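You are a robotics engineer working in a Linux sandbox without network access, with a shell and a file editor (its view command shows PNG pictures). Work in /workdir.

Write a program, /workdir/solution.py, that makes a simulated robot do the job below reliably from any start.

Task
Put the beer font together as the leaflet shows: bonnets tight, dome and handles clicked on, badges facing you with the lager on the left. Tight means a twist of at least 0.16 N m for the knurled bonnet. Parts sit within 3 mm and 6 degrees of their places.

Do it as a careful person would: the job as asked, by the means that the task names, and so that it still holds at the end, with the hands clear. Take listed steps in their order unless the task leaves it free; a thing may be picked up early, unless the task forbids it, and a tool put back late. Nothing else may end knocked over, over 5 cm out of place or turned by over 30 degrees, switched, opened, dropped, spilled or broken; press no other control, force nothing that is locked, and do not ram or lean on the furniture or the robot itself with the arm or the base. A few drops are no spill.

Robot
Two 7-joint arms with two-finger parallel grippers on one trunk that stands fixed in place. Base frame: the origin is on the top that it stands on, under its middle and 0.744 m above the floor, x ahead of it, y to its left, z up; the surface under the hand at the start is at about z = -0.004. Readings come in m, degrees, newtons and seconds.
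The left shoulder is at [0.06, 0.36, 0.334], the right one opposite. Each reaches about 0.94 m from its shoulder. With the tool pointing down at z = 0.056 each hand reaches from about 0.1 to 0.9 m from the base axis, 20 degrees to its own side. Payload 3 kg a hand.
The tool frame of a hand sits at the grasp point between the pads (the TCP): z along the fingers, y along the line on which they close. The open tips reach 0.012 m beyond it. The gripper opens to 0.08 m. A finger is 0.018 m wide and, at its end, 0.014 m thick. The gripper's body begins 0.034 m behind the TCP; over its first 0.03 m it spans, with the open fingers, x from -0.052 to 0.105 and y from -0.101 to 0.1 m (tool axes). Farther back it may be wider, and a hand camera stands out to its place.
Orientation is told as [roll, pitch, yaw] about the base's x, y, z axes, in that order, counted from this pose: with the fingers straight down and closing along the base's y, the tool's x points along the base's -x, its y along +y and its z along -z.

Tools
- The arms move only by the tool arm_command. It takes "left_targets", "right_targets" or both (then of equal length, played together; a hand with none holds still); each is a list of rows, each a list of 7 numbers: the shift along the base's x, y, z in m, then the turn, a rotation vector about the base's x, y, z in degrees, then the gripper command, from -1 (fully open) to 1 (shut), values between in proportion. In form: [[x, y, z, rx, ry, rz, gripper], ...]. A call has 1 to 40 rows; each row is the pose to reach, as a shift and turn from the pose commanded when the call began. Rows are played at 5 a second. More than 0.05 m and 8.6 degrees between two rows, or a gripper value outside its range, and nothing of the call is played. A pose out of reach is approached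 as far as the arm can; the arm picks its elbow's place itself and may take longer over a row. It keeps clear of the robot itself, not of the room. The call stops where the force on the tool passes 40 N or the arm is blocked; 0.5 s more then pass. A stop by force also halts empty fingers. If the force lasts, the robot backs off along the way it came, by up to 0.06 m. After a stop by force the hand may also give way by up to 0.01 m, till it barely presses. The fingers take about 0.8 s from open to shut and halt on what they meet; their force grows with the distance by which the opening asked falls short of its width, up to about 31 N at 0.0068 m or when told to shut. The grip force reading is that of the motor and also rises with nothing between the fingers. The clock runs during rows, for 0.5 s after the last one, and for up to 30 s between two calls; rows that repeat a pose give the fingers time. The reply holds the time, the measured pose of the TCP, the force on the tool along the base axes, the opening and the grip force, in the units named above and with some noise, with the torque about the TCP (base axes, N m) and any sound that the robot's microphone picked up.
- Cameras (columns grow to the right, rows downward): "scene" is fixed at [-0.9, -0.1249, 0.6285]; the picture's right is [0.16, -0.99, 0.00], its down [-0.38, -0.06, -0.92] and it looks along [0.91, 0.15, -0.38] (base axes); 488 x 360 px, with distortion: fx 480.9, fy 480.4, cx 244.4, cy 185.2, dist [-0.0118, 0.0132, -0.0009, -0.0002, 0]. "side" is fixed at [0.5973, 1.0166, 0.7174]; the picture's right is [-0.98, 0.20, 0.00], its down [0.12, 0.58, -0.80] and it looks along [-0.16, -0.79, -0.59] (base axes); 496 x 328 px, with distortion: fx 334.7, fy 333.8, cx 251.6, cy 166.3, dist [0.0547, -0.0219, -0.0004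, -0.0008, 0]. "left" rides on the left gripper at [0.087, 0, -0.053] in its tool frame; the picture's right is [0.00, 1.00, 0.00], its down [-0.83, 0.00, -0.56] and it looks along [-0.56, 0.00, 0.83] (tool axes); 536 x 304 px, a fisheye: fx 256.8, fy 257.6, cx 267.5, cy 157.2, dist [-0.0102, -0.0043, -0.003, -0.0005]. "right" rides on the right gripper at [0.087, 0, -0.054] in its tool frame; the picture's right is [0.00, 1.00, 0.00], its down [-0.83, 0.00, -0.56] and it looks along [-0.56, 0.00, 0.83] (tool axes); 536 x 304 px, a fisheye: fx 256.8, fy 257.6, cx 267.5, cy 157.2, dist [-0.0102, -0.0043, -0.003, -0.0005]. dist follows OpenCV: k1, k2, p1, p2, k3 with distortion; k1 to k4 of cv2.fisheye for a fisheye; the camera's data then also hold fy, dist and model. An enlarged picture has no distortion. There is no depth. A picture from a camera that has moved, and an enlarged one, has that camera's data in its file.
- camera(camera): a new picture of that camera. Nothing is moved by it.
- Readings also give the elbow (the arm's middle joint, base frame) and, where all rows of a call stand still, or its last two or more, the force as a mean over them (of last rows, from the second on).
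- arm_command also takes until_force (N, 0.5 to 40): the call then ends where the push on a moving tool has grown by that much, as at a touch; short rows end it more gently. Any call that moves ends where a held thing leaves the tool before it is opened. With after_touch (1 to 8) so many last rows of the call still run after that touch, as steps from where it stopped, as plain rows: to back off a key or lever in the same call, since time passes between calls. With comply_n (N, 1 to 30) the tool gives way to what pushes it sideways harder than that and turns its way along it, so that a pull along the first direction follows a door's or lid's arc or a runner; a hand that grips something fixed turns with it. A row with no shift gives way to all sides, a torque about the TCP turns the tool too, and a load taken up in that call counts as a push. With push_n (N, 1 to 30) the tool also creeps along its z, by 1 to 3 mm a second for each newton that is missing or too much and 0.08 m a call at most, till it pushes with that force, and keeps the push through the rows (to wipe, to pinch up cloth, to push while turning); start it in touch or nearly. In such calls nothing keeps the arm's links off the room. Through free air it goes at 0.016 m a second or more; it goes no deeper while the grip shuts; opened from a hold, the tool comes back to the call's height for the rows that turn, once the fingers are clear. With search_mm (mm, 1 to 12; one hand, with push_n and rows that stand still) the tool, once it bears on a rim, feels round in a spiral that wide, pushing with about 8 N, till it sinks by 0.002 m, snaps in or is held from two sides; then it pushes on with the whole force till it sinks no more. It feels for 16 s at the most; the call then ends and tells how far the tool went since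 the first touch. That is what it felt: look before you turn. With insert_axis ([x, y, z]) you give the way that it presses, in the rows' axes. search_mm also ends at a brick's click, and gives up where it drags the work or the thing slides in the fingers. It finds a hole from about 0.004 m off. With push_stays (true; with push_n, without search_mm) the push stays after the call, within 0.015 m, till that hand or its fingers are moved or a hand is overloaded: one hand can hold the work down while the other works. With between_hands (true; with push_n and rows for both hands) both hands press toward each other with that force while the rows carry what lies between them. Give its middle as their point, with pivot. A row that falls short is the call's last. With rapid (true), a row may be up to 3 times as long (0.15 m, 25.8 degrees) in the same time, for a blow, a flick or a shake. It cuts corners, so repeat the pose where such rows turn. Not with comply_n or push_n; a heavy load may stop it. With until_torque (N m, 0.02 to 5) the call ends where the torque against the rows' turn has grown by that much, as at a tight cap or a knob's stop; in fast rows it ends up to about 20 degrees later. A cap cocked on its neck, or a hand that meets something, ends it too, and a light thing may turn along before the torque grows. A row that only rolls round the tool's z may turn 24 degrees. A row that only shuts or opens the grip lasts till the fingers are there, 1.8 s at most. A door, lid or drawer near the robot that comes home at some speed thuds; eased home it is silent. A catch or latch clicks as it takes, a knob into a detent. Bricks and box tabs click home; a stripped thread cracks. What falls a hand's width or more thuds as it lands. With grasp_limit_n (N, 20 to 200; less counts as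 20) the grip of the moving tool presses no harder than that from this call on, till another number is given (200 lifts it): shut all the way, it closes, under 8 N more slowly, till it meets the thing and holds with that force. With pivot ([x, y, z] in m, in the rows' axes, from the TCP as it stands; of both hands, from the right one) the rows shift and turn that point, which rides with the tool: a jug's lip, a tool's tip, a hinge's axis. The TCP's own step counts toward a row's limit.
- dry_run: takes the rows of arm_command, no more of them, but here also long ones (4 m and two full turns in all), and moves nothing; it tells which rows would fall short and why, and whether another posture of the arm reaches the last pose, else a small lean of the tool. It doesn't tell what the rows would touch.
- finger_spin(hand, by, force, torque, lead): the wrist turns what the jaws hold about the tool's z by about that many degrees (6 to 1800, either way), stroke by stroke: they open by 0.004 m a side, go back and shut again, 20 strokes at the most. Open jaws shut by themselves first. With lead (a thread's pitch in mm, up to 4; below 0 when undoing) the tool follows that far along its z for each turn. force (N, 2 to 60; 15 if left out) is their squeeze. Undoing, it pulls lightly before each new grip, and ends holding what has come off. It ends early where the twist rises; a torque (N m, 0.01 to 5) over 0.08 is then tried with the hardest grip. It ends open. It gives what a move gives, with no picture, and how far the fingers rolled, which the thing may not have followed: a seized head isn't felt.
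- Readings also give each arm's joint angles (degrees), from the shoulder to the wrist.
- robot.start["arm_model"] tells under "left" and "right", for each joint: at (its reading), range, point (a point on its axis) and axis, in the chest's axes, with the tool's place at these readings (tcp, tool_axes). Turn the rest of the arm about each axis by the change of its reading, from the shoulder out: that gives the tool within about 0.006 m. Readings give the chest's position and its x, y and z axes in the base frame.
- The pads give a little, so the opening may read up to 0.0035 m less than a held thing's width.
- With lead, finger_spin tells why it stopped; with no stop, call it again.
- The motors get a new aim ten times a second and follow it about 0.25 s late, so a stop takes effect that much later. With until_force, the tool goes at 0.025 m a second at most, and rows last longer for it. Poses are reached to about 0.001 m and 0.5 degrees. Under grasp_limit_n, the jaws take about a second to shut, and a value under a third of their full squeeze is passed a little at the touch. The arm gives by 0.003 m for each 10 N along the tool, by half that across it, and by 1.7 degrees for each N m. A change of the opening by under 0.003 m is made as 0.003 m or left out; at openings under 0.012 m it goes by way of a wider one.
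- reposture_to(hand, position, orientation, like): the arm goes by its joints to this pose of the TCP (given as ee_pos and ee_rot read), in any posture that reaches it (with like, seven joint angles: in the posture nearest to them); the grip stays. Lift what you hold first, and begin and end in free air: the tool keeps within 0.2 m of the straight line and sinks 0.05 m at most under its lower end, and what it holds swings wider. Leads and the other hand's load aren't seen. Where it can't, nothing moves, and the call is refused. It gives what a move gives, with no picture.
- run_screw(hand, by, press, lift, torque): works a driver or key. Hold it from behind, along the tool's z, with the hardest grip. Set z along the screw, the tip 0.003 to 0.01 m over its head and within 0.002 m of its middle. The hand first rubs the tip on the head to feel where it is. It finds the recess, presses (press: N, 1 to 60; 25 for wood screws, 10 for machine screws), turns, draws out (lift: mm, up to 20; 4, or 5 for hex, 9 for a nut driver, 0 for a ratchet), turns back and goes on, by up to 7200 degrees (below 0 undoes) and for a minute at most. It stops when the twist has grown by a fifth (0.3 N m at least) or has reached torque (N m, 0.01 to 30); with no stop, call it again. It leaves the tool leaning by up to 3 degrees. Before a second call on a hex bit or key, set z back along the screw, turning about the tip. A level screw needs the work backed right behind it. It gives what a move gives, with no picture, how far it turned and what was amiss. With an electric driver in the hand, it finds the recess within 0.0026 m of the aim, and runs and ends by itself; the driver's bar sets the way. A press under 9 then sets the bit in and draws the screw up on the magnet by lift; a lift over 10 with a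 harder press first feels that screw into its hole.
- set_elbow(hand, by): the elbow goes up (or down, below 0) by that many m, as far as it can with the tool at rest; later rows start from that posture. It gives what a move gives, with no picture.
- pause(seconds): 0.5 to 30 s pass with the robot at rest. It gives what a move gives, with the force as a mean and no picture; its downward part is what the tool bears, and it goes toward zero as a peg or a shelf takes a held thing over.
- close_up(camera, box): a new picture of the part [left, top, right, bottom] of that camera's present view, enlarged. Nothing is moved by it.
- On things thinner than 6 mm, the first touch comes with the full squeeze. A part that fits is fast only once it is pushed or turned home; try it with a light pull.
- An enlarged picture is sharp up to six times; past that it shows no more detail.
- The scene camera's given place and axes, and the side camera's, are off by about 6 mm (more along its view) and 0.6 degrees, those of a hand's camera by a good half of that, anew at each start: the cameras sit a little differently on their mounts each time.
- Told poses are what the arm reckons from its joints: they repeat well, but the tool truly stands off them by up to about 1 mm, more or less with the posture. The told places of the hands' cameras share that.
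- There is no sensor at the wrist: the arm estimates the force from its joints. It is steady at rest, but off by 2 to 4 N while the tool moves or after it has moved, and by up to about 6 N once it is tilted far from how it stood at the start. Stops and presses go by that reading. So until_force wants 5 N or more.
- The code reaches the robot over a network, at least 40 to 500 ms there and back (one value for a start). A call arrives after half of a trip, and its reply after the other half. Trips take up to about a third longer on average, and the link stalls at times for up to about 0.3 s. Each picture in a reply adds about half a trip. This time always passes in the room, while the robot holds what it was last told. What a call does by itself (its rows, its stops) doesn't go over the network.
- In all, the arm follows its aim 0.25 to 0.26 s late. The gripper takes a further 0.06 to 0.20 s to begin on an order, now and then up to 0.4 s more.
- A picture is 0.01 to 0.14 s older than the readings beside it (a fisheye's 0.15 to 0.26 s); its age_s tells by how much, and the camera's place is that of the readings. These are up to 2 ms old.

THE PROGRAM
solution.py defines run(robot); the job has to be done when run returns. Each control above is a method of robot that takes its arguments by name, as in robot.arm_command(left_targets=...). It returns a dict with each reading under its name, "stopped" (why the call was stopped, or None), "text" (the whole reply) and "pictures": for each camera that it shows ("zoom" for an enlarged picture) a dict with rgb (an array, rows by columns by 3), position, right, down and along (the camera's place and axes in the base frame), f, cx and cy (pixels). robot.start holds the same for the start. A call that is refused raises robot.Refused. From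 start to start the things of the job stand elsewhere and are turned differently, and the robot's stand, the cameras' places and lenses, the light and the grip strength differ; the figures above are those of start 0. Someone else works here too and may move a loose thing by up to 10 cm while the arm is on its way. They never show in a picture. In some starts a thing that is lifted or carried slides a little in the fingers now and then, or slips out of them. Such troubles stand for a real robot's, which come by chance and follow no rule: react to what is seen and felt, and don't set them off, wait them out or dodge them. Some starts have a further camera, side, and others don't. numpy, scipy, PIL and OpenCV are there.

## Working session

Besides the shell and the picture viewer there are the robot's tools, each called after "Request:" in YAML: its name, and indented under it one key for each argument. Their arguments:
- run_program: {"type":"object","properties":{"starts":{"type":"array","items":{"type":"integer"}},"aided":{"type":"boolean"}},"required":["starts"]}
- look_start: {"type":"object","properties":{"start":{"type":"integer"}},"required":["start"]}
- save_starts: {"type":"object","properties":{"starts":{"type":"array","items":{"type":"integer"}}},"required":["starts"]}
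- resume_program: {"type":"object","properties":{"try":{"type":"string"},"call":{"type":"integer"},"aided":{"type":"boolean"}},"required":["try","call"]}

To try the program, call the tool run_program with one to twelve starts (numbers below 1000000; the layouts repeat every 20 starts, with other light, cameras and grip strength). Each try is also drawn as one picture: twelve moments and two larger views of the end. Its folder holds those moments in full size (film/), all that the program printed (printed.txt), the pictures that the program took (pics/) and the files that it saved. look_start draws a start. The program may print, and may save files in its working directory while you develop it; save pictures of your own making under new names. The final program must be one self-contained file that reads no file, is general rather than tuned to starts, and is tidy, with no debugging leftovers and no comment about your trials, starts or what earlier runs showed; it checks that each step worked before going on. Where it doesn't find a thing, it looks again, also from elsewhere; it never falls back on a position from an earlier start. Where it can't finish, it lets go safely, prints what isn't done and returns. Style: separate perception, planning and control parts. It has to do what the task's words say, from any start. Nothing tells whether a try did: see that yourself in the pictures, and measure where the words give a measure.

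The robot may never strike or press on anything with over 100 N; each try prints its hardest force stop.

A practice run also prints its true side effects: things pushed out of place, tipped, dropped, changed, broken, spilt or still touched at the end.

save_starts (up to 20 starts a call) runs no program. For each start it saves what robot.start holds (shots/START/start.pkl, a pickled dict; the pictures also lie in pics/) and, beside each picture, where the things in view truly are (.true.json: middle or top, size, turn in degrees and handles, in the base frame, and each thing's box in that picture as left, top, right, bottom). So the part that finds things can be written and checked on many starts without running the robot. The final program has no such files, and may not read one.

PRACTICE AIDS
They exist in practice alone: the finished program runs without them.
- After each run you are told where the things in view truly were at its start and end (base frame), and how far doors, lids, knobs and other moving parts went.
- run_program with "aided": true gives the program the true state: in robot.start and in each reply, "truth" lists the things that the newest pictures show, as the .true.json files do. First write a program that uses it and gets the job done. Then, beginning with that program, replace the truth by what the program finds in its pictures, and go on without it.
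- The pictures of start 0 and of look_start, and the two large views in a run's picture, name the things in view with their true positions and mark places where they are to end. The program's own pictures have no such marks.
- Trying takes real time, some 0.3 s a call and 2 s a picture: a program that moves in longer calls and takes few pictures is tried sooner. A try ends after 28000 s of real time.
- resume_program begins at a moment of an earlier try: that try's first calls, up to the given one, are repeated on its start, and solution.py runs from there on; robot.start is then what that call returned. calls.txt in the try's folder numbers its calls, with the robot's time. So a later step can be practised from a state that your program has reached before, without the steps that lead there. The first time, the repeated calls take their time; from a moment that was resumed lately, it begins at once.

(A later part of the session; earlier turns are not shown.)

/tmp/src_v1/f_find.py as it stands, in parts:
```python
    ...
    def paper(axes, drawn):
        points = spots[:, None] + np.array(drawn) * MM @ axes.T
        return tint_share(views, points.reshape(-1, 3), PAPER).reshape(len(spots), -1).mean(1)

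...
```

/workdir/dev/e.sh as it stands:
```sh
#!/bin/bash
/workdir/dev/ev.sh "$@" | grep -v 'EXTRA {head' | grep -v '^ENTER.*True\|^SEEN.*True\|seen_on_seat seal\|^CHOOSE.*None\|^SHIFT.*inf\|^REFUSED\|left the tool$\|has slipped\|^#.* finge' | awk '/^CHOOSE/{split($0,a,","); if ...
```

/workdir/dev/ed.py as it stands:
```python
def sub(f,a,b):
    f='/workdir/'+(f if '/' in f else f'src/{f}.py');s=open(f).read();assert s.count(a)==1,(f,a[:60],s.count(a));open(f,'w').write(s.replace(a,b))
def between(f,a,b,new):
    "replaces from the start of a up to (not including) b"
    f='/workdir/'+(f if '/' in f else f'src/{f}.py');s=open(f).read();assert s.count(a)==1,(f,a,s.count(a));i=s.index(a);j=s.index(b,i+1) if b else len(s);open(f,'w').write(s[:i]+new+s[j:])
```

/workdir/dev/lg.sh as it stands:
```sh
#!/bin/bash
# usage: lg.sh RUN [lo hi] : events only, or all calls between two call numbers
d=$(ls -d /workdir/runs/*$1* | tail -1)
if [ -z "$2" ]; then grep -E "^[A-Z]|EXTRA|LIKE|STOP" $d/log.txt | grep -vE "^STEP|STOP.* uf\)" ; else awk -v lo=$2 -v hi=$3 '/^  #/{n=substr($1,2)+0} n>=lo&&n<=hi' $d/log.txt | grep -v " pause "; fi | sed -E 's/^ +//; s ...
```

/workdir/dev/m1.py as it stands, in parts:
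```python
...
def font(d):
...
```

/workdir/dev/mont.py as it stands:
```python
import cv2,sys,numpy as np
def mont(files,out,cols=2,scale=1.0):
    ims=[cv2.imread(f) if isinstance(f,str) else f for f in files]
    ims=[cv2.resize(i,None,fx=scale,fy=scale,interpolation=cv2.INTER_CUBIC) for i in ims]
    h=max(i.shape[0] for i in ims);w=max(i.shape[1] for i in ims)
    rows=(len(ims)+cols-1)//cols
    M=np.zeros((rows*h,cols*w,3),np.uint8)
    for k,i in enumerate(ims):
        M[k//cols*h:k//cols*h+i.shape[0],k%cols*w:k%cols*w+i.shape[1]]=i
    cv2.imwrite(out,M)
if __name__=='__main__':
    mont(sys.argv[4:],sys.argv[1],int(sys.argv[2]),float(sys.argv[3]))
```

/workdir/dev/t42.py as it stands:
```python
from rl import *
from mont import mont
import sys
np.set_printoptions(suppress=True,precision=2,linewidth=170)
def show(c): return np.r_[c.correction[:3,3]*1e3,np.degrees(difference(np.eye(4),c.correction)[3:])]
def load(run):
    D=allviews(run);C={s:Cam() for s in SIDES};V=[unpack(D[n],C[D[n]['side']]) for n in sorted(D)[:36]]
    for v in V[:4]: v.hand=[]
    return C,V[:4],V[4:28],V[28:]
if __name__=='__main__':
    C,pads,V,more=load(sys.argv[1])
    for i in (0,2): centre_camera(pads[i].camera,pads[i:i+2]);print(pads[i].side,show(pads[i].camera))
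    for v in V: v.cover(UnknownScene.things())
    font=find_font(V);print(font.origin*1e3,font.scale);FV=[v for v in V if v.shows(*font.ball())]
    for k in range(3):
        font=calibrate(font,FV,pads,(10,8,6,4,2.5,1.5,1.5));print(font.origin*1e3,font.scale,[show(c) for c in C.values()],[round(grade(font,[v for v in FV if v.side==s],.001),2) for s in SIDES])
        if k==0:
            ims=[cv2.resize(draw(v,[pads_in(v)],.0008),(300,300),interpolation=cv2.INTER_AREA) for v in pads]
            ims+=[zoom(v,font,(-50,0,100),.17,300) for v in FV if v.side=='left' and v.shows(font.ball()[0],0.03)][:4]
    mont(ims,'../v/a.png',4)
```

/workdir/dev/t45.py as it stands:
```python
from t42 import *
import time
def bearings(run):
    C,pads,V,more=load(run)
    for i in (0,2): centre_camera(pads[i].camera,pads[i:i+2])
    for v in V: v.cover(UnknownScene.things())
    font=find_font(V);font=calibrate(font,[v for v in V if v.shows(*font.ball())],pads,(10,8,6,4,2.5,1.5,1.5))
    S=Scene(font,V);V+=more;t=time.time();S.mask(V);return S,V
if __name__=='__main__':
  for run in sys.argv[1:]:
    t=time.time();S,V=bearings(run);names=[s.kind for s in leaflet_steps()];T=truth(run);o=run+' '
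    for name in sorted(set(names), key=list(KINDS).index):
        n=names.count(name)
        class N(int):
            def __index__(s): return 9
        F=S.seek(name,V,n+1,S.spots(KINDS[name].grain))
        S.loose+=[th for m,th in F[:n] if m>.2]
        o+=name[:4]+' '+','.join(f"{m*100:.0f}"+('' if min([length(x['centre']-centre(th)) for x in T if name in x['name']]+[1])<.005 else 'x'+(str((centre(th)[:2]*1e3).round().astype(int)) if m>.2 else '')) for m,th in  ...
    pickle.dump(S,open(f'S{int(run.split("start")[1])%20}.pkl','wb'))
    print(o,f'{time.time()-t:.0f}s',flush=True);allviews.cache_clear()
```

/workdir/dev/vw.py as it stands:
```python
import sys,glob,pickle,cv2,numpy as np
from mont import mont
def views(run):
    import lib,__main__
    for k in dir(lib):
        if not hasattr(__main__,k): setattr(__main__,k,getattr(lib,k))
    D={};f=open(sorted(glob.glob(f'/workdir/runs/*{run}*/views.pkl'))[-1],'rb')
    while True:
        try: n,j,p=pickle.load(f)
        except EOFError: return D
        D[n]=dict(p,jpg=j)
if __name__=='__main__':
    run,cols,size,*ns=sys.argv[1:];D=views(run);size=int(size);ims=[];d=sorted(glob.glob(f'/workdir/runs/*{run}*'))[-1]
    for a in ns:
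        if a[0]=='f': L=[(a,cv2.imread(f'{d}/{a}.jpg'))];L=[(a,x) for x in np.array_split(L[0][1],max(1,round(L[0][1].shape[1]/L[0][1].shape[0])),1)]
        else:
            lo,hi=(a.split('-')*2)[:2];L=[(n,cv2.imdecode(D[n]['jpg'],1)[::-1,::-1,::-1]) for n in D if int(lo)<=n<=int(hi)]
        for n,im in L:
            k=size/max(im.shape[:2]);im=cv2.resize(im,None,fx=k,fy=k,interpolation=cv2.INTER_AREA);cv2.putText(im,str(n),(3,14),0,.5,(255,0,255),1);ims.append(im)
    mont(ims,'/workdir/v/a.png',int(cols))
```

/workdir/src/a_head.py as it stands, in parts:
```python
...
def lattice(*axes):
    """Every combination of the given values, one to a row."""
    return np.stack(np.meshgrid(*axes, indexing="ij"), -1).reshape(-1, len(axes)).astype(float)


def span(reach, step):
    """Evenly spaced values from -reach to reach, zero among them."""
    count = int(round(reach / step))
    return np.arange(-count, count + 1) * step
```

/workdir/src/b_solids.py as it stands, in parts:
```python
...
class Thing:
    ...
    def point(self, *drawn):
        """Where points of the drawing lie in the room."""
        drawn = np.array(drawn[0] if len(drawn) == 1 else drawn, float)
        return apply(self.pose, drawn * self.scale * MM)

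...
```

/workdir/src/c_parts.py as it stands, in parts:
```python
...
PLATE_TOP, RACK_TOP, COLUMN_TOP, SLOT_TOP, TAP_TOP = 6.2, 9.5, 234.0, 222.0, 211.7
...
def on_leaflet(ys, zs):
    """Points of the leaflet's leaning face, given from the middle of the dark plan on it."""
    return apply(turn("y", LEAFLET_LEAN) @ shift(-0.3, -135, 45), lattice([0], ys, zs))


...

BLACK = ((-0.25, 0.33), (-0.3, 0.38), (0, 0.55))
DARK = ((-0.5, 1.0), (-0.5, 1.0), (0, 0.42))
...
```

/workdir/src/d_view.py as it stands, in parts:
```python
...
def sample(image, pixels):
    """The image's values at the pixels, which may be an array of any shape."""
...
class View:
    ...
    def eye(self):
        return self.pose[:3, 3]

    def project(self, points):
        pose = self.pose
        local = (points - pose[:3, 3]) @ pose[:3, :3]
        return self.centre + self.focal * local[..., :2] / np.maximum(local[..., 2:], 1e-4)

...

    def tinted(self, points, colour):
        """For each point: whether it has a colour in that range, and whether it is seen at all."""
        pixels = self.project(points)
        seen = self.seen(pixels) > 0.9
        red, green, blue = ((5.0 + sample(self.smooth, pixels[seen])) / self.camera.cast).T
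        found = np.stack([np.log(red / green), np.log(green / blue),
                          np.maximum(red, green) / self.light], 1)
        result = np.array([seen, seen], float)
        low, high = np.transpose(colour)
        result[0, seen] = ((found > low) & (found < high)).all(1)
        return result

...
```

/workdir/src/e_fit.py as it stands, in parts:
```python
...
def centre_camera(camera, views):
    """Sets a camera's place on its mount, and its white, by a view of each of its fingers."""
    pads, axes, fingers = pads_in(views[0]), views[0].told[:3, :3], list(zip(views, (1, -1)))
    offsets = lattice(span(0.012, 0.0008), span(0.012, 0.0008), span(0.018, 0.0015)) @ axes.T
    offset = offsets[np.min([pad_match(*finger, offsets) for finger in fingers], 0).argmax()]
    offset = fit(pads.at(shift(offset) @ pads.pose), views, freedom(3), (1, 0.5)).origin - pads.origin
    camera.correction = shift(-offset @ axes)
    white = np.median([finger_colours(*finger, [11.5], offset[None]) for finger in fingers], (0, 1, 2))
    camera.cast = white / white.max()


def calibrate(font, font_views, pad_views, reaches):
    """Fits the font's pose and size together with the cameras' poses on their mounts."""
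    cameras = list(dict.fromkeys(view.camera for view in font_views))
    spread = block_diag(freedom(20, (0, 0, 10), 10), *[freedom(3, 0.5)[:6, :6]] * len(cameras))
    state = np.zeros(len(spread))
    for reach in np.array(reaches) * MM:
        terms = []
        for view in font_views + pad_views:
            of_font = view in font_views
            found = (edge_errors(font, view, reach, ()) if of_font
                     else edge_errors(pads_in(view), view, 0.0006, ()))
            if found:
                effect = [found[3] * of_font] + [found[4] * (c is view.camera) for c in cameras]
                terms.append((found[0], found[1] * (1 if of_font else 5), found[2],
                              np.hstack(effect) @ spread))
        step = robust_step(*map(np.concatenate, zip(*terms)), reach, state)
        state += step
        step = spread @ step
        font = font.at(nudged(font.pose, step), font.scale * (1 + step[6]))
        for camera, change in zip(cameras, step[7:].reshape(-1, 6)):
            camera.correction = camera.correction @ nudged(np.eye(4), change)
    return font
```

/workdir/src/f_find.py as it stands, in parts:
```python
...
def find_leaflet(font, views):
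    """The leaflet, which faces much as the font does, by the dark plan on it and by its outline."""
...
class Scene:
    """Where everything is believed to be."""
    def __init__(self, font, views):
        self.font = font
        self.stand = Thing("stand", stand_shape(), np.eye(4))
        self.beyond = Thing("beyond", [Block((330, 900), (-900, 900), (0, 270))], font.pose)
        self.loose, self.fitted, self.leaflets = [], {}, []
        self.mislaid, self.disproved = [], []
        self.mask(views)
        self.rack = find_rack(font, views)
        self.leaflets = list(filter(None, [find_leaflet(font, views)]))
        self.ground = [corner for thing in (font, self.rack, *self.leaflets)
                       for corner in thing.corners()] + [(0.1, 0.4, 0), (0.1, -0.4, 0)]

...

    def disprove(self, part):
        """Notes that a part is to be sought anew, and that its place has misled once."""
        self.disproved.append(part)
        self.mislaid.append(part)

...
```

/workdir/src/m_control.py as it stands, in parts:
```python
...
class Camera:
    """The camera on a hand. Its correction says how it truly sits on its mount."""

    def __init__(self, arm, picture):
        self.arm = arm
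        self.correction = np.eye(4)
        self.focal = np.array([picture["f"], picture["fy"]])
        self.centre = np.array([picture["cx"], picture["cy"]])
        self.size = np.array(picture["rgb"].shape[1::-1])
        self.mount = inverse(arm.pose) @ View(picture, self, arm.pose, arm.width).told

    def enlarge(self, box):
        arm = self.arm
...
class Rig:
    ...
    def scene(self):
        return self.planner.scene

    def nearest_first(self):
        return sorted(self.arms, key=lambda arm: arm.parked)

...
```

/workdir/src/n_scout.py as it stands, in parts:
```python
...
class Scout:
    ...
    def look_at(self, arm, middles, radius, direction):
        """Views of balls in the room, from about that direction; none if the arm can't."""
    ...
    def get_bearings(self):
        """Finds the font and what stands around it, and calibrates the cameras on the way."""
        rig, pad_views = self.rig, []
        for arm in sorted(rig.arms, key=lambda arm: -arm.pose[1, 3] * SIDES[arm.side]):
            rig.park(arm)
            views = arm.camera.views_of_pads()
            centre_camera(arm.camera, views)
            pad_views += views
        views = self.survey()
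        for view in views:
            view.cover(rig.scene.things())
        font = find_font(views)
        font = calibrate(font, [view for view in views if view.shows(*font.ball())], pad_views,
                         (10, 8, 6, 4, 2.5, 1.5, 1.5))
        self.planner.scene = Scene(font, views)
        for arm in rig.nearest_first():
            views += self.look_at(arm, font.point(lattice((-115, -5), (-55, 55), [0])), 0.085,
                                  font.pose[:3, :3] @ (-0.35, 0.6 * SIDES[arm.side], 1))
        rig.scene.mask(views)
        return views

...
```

```bash
cd /workdir/dev; export OMP_NUM_THREADS=1; cat > e1.py <<'E'
from ed import *
between('c_parts','BLACK = (','BADGE = ','''BLACK = ((-0.2, 0.2), (-0.25, 0.25), (0, 0.62))
DARK = ((-0.5, 1.0), (-0.5, 1.0), (0, 0.42))
WHITE = ((-0.15, 0.11), (-0.14, 0.19), (0.68, 9))
STEEL = ((-0.2, 0.15), (-0.2, 0.29), (0.38, 9))
RED = ((0.55, 9), (-0.7, 9), (0.3, 9))
COPPER = ((0.28, 1.1), (-0.05, 9), (0.4, 9))
YELLOW = ((0, 0.75), (0.5, 9), (0.65, 9))
GREEN = ((-9, -0.1), (0.15, 9), (0.25, 9))
''')
sub('e_fit','''    """Sets a camera's place on its mount, and its white, by a view of each of its fingers."""''','''    """Sets a camera's place on its mount by a view of each of its fingers."""''')
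between('e_fit','    white = np.median([finger_colours','\n\ndef calibrate','''

def balance(camera, views, greys):
    """Sets a camera's colour cast by points that are known to be grey."""
    colours = np.vstack([view.colours(greys)[0] for view in views if view.camera is camera])
    if len(colours):
        cast = np.median(colours / colours.sum(1, keepdims=True), 0)
        camera.cast = cast / cast.max()
''')
sub('d_view','''    def tinted(self, points, colour):
        """For each point: whether it has a colour in that range, and whether it is seen at all."""
        pixels = self.project(points)
        seen = self.seen(pixels) > 0.9
        red, green, blue = ((5.0 + sample(self.smooth, pixels[seen])) / self.camera.cast).T
''','''    def colours(self, points):
        """The colours of those points that are seen, and which these are."""
        pixels = self.project(points)
        seen = self.seen(pixels) > 0.9
        return 5.0 + sample(self.smooth, pixels[seen]), seen

    def tinted(self, points, colour):
        """For each point: whether it has a colour in that range, and whether it is seen at all."""
        colours, seen = self.colours(points)
        red, green, blue = (colours / self.camera.cast).T
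''')
sub('m_control','''    """The camera on a hand. Its correction says how it truly sits on its mount."""''','''    """The camera on a hand.

    Its correction says how it truly sits on its mount, and its cast how it shows white.
    """''')
sub('m_control','''        self.correction = np.eye(4)
''','''        self.correction, self.cast = np.eye(4), np.array([1, 0.9, 0.8])
''')
sub('n_scout','''        for arm in rig.nearest_first():
            views += self.look_at(arm, font''','''        for arm in rig.nearest_first():
            balance(arm.camera, views, rig.scene.greys())
            views += self.look_at(arm, font''')
sub('f_find','''        self.leaflets = list(filter(None, [find_leaflet(font, views)]))''','''        self.leaflets.append(find_leaflet(font, views))''')
sub('f_find','''    def disprove(self, part):''','''    def greys(self):
        """Points without colour, on the font's plate and on the leaflet's paper."""
        return np.vstack([self.font.point(lattice(span(30, 10), (-80, -60, 60, 80), [PLATE_TOP])),
                          self.leaflets[0].point(on_leaflet((-46, 46, 70, 160), span(30, 6)))])

    def disprove(self, part):''')
sub('dev/t45.py','S=Scene(font,V);V+=more','S=Scene(font,V);[balance(c,V,S.greys()) for c in C.values()];V+=more')
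E
python e1.py;./build.sh dev/dbg.py; grep -n -A4 "class Cam" lib.py; sed -i 's/cast=np.ones(3)/cast=np.array([1,.9,.8])/' lib.py; ./e.sh 035_start29 | grep -v "SEEK.*(0\.[01]" | head -30;  ./e.sh 035_start25 | tail -12; ./lg.sh 035_start25 | grep "^FIT.*bonnet" | cut -c1-30 | tr '\n' ' '; ls ../runs/035*/seek*bonn* | sed 's#../runs/035_start##' | tr '\n' ' '
```

```text
8:class Cam:
9-    def __init__(s): s.correction=np.eye(4)
10-def draw(view,things,spacing=1.5e-3,scale=1,flip=True,color=(0,255,0)):
11-    im=cv2.resize(view.rgb[...,::-1],None,fx=scale,fy=scale,interpolation=cv2.INTER_CUBIC)
12-    for t in things:
== 035_start29
SHIFT tray 4.87 (right,(1.0),[0.13,0.15,-0.01])
#174 l 3x[0,0,0] push_n=10 search_mm=4 insert_axis=[0,0,-1] [285.3,-25.7,35.3] F [-0.9,-3.1,0.2] w 14.0 35.7  STOP row 3 (left hand): it sank an
DROP seal [205. -30. 187.]
SEEK seal 8 [(0.76,[348,-158,0],1.0)]
#277 r 3x[0,0,0] push_n=10 search_mm=4 insert_axis=[0,0,-1] [311.5,36.7,232.3] F [3.8,-6.3,6.9] w 10.5 36.4  EXTRA {the right tool went since t
SEEN left piston (False,[-0.92,2.62,14.77],T[0.7 -0.9 -2.6] tilt 12/4)
MEND piston right 0.0 0.12
SEEN left piston (False,[-1.24,2.07,13.26],T[0.8 -0.2 -1.6] tilt 12/5)
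 left piston is not in its place
FIT28 inspect piston g0.08>0.22 m0.20
 piston is not where it was
SEEK piston 24 [(0.59,[185,-40,1],-0.1)]
SEEN left piston (False,[-0.24,-0.58,2.34],T[0.1 -0.8 0.6])
MEND piston right 0.0 0.12
SEEN left piston (False,[0.5,-2.08,2.38],T[0.4 0.3 0.3])
DROP bonnet [349. 114. 321.]
SEEK bonnet 24 [(0.46,[151,120,0],1.0)]
SHIFT seal 7.12 (left,1.875,[0.16,-0.18,-0.01])
CHOOSE @528 right seal (left,tilt,-10,1.88,2.94,0.028)
DROP seal [327. -142. 342.]
SEEK seal 24 [(0.77,[91,-102,-1],1.0)]
CHOOSE @642 right piston (left,tilt,90,2.75,1.49,0.025)
DROP bonnet [396. -26. 449.]
SEEK bonnet 24 [(0.29,[226,-639,13],-0.03)]
SHIFT bonnet 13.79 (right,6.5,[0.31,-0.48,0.])
CHOOSE @752 right bonnet (right,tilt,75,6.5,0.26,0.046)
FIT58 inspect bonnet g-0.01>0.07 m0.06
 bonnet is not where it was
SEEK bonnet 24 [(0.28,[86,265,11],0.02)]
SHIFT bonnet 16.94 (right,6.2,[0.28,-0.42,0.])
CHOOSE @768 right bonnet (right,tilt,60,6.2,3.09,0.048)
 bonnet lies otherwise than it seemed
SHIFT bonnet 16.88 (left,6.2,[0.25,-0.3,0.])
CHOOSE @781 right bonnet (left,tilt,60,6.2,2.3,0.048)
 bonnet lies otherwise than it seemed
SHIFT bonnet 17.95 (right,6.2,[0.28,-0.42,0.])
CHOOSE @795 right bonnet (right,tilt,60,6.2,4.11,0.048)
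 bonnet lies otherwise than it seemed
SHIFT bonnet 17.21 (left,6.2,[0.25,-0.3,0.])
CHOOSE @808 right bonnet (left,tilt,60,6.2,2.62,0.048)
 bonnet lies otherwise than it seemed
FIT23 inspect bonnet [0.16 0.6 FIT24 check_load bonnet [-0.14 FIT25 inspect bonnet [-1.07 -0 FIT26 check_load bonnet [-0.07 FIT28 check_load bonnet [-0.06 FIT29 seen_on_seat bonnet [-1. FIT31 seen_on_seat bonnet [-1. FIT32 seen_on_seat bonnet [-1. FIT34 seen_on_seat bonnet [-0. FIT35 seen_on_seat bonnet [-0. FIT37 seen_on_seat bonnet [-0. FIT38 seen_on_seat bonnet [0.5 FIT54 inspect bonnet [-0.06 0. FIT55 check_load bonnet [-0.08 FIT56 inspect bonnet [-0.36 1. FIT57 check_load bonnet [-0.04 FIT58 check_load bonnet [-0.11 FIT59 inspect bonnet [0.99 2.7 FIT60 inspect bonnet [0.67 -0. FIT61 inspect bonnet [0.18 -0. FIT62 inspect bonnet [0.12 -0. FIT63 inspect bonnet [-0.27 -0 FIT64 inspect bonnet [0.75 -0. 25/seek292_bonn.pkl 25/seek334_bonn.pkl 25/seek642_bonn.pkl 25/seek66_bonn.pkl 25/seek677_bonn.pkl 25/seek719_bonn.pkl 25/seek733_bonn.pkl 25/seek745_bonn.pkl 28/seek301_bonn.pkl 28/seek343_bonn.pkl 28/seek631_bonn.pkl 28/seek643_bonn.pkl 28/seek66_bonn.pkl 28/seek685_bonn.pkl 28/seek699_bonn.pkl 28/seek741_bonn.pkl 28/seek753_bonn.pkl 28/seek765_bonn.pkl 28/seek785_bonn.pkl 28/seek827_bonn.pkl 28/seek869_bonn.pkl 28/seek881_bonn.pkl 29/seek1010_bonn.pkl 29/seek1052_bonn.pkl 29/seek1066_bonn.pkl 29/seek1088_bonn.pkl 29/seek1130_bonn.pkl 29/seek1144_bonn.pkl 29/seek444_bonn.pkl 29/seek486_bonn.pkl 29/seek66_bonn.pkl 29/seek710_bonn.pkl 29/seek752_bonn.pkl 29/seek772_bonn.pkl 29/seek814_bonn.pkl 29/seek828_bonn.pkl 29/seek841_bonn.pkl 29/seek853_bonn.pkl 29/seek865_bonn.pkl 29/seek908_bonn.pkl 29/seek920_bonn.pkl 29/seek935_bonn.pkl 29/seek978_bonn.pkl 29/seek990_bonn.pkl 31/seek640_bonn.pkl 31/seek66_bonn.pkl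 31/seek682_bonn.pkl 31/seek697_bonn.pkl 31/seek710_bonn.pkl 31/seek722_bonn.pkl 31/seek734_bonn.pkl 31/seek746_bonn.pkl 31/seek759_bonn.pkl 31/seek772_bonn.pkl 
```

```bash
cd /workdir/dev; export OMP_NUM_THREADS=1; sed -i 's/def __init__(s): s.correction=np.eye(4)/def __init__(s): s.correction=np.eye(4);s.cast=np.array([1,.9,.8])/' lib.py; (python t45.py 035_start31 035_start25 035_start28 035_start29 033_start24 033_start23 033_start22 033_start20 030_start21 030_start19 030_start17 029_start18 029_start16 026_start15 026_start14 026_start13 > /tmp/t45.txt 2>&1 &) ; python vw.py 035_start25 6 220 f23 f25 f26 f54 f55 f56 f57 f58 f59 f60 f61 f31; ./lg.sh 035_start25 | grep -A1 "^FIT\(59\|60\|61\|25\|54\)"
```

```text
FIT25 inspect bonnet [-1.07 -0.93 0.4] [0.01 0.07 0.05] s1.000 g0.12>0.44 m0.41
FIT26 check_load bonnet [-0.07 0.17 -0.19] [0.23 0.08 -0.] s0.999 g0.29>0.35 m0.27
--
FIT54 inspect bonnet [-0.06 0.15 -0.57] [0.23 -0.48 0.13] s1.000 g0.48>0.52 m0.52
FIT55 check_load bonnet [-0.08 0.2 0.4] [0.2 -0.11 0.07] s0.989 g0.43>0.50 m0.41
--
FIT59 inspect bonnet [0.99 2.71 2.28] [86.17 -16.09 156.58] s1.000 g0.02>0.35 m0.34
SETBACK the bonnet lies otherwise than it seemed
--
FIT60 inspect bonnet [0.67 -0.25 0.37] [-87.84 0.22 -156.9] s1.000 g0.18>0.43 m0.41
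SETBACK the bonnet lies otherwise than it seemed
--
FIT61 inspect bonnet [0.18 -0.14 -0.49] [87.55 -15.93 156.34] s1.000 g0.41>0.42 m0.37
SETBACK the bonnet lies otherwise than it seemed
```

View /workdir/v/a.png

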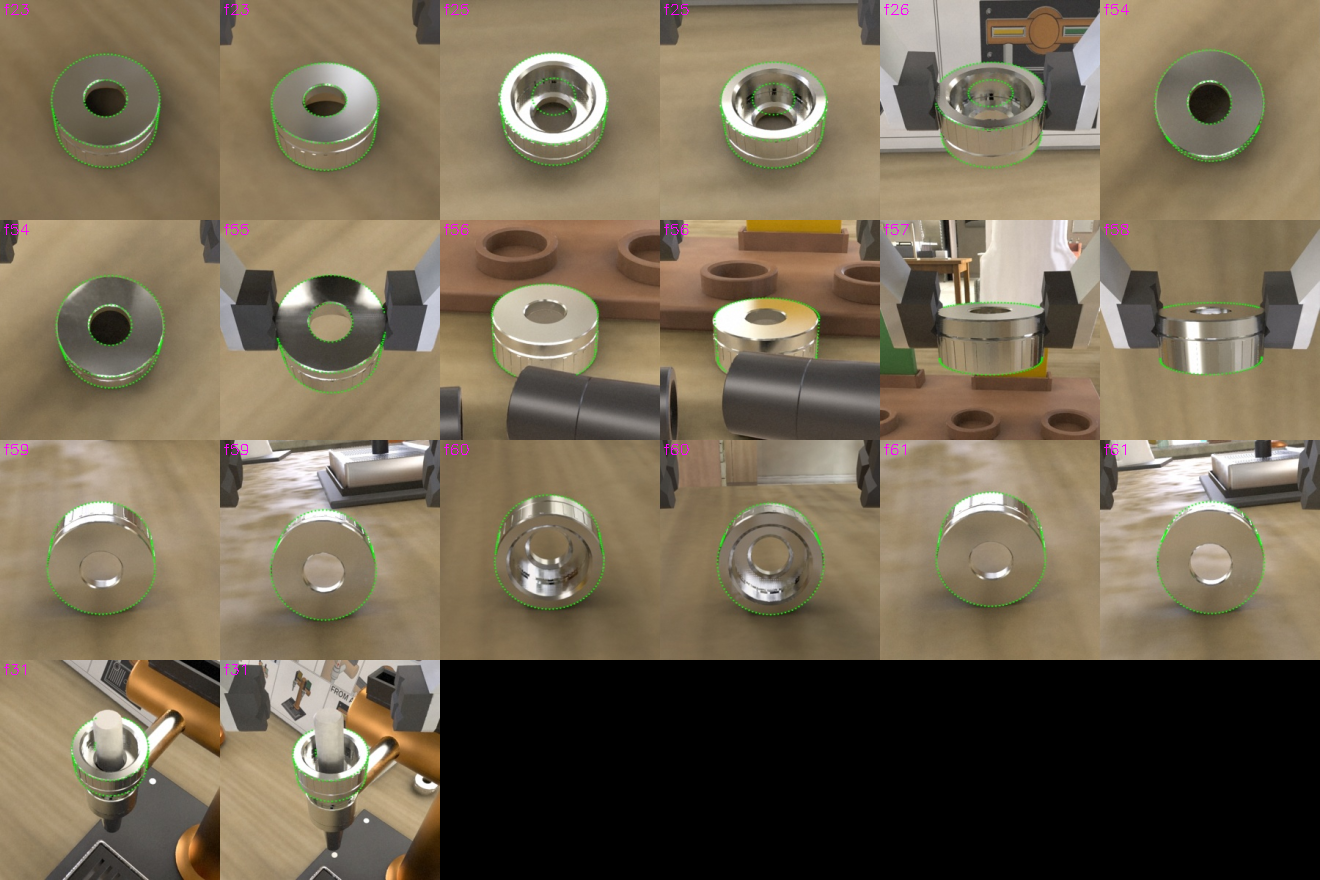

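```bash
cd /workdir; cat /tmp/t45.txt | tail -80; wc -l src/*.py; ls runs 2>/dev/null | tail; ls
```

```text
   100 src/a_head.py
   217 src/b_solids.py
   189 src/c_parts.py
   186 src/d_view.py
   162 src/e_fit.py
   371 src/f_find.py
   105 src/g_kin.py
   247 src/h_space.py
   527 src/i_plan.py
   254 src/m_control.py
   108 src/n_scout.py
   255 src/o_fitter.py
   122 src/p_job.py
  2843 total
033_start23
033_start24
034_start20
034_start22
034_start23
034_start24
035_start25
035_start28
035_start29
035_start31
dev
pics
runs
shots
solution.py
src
start0
v
```

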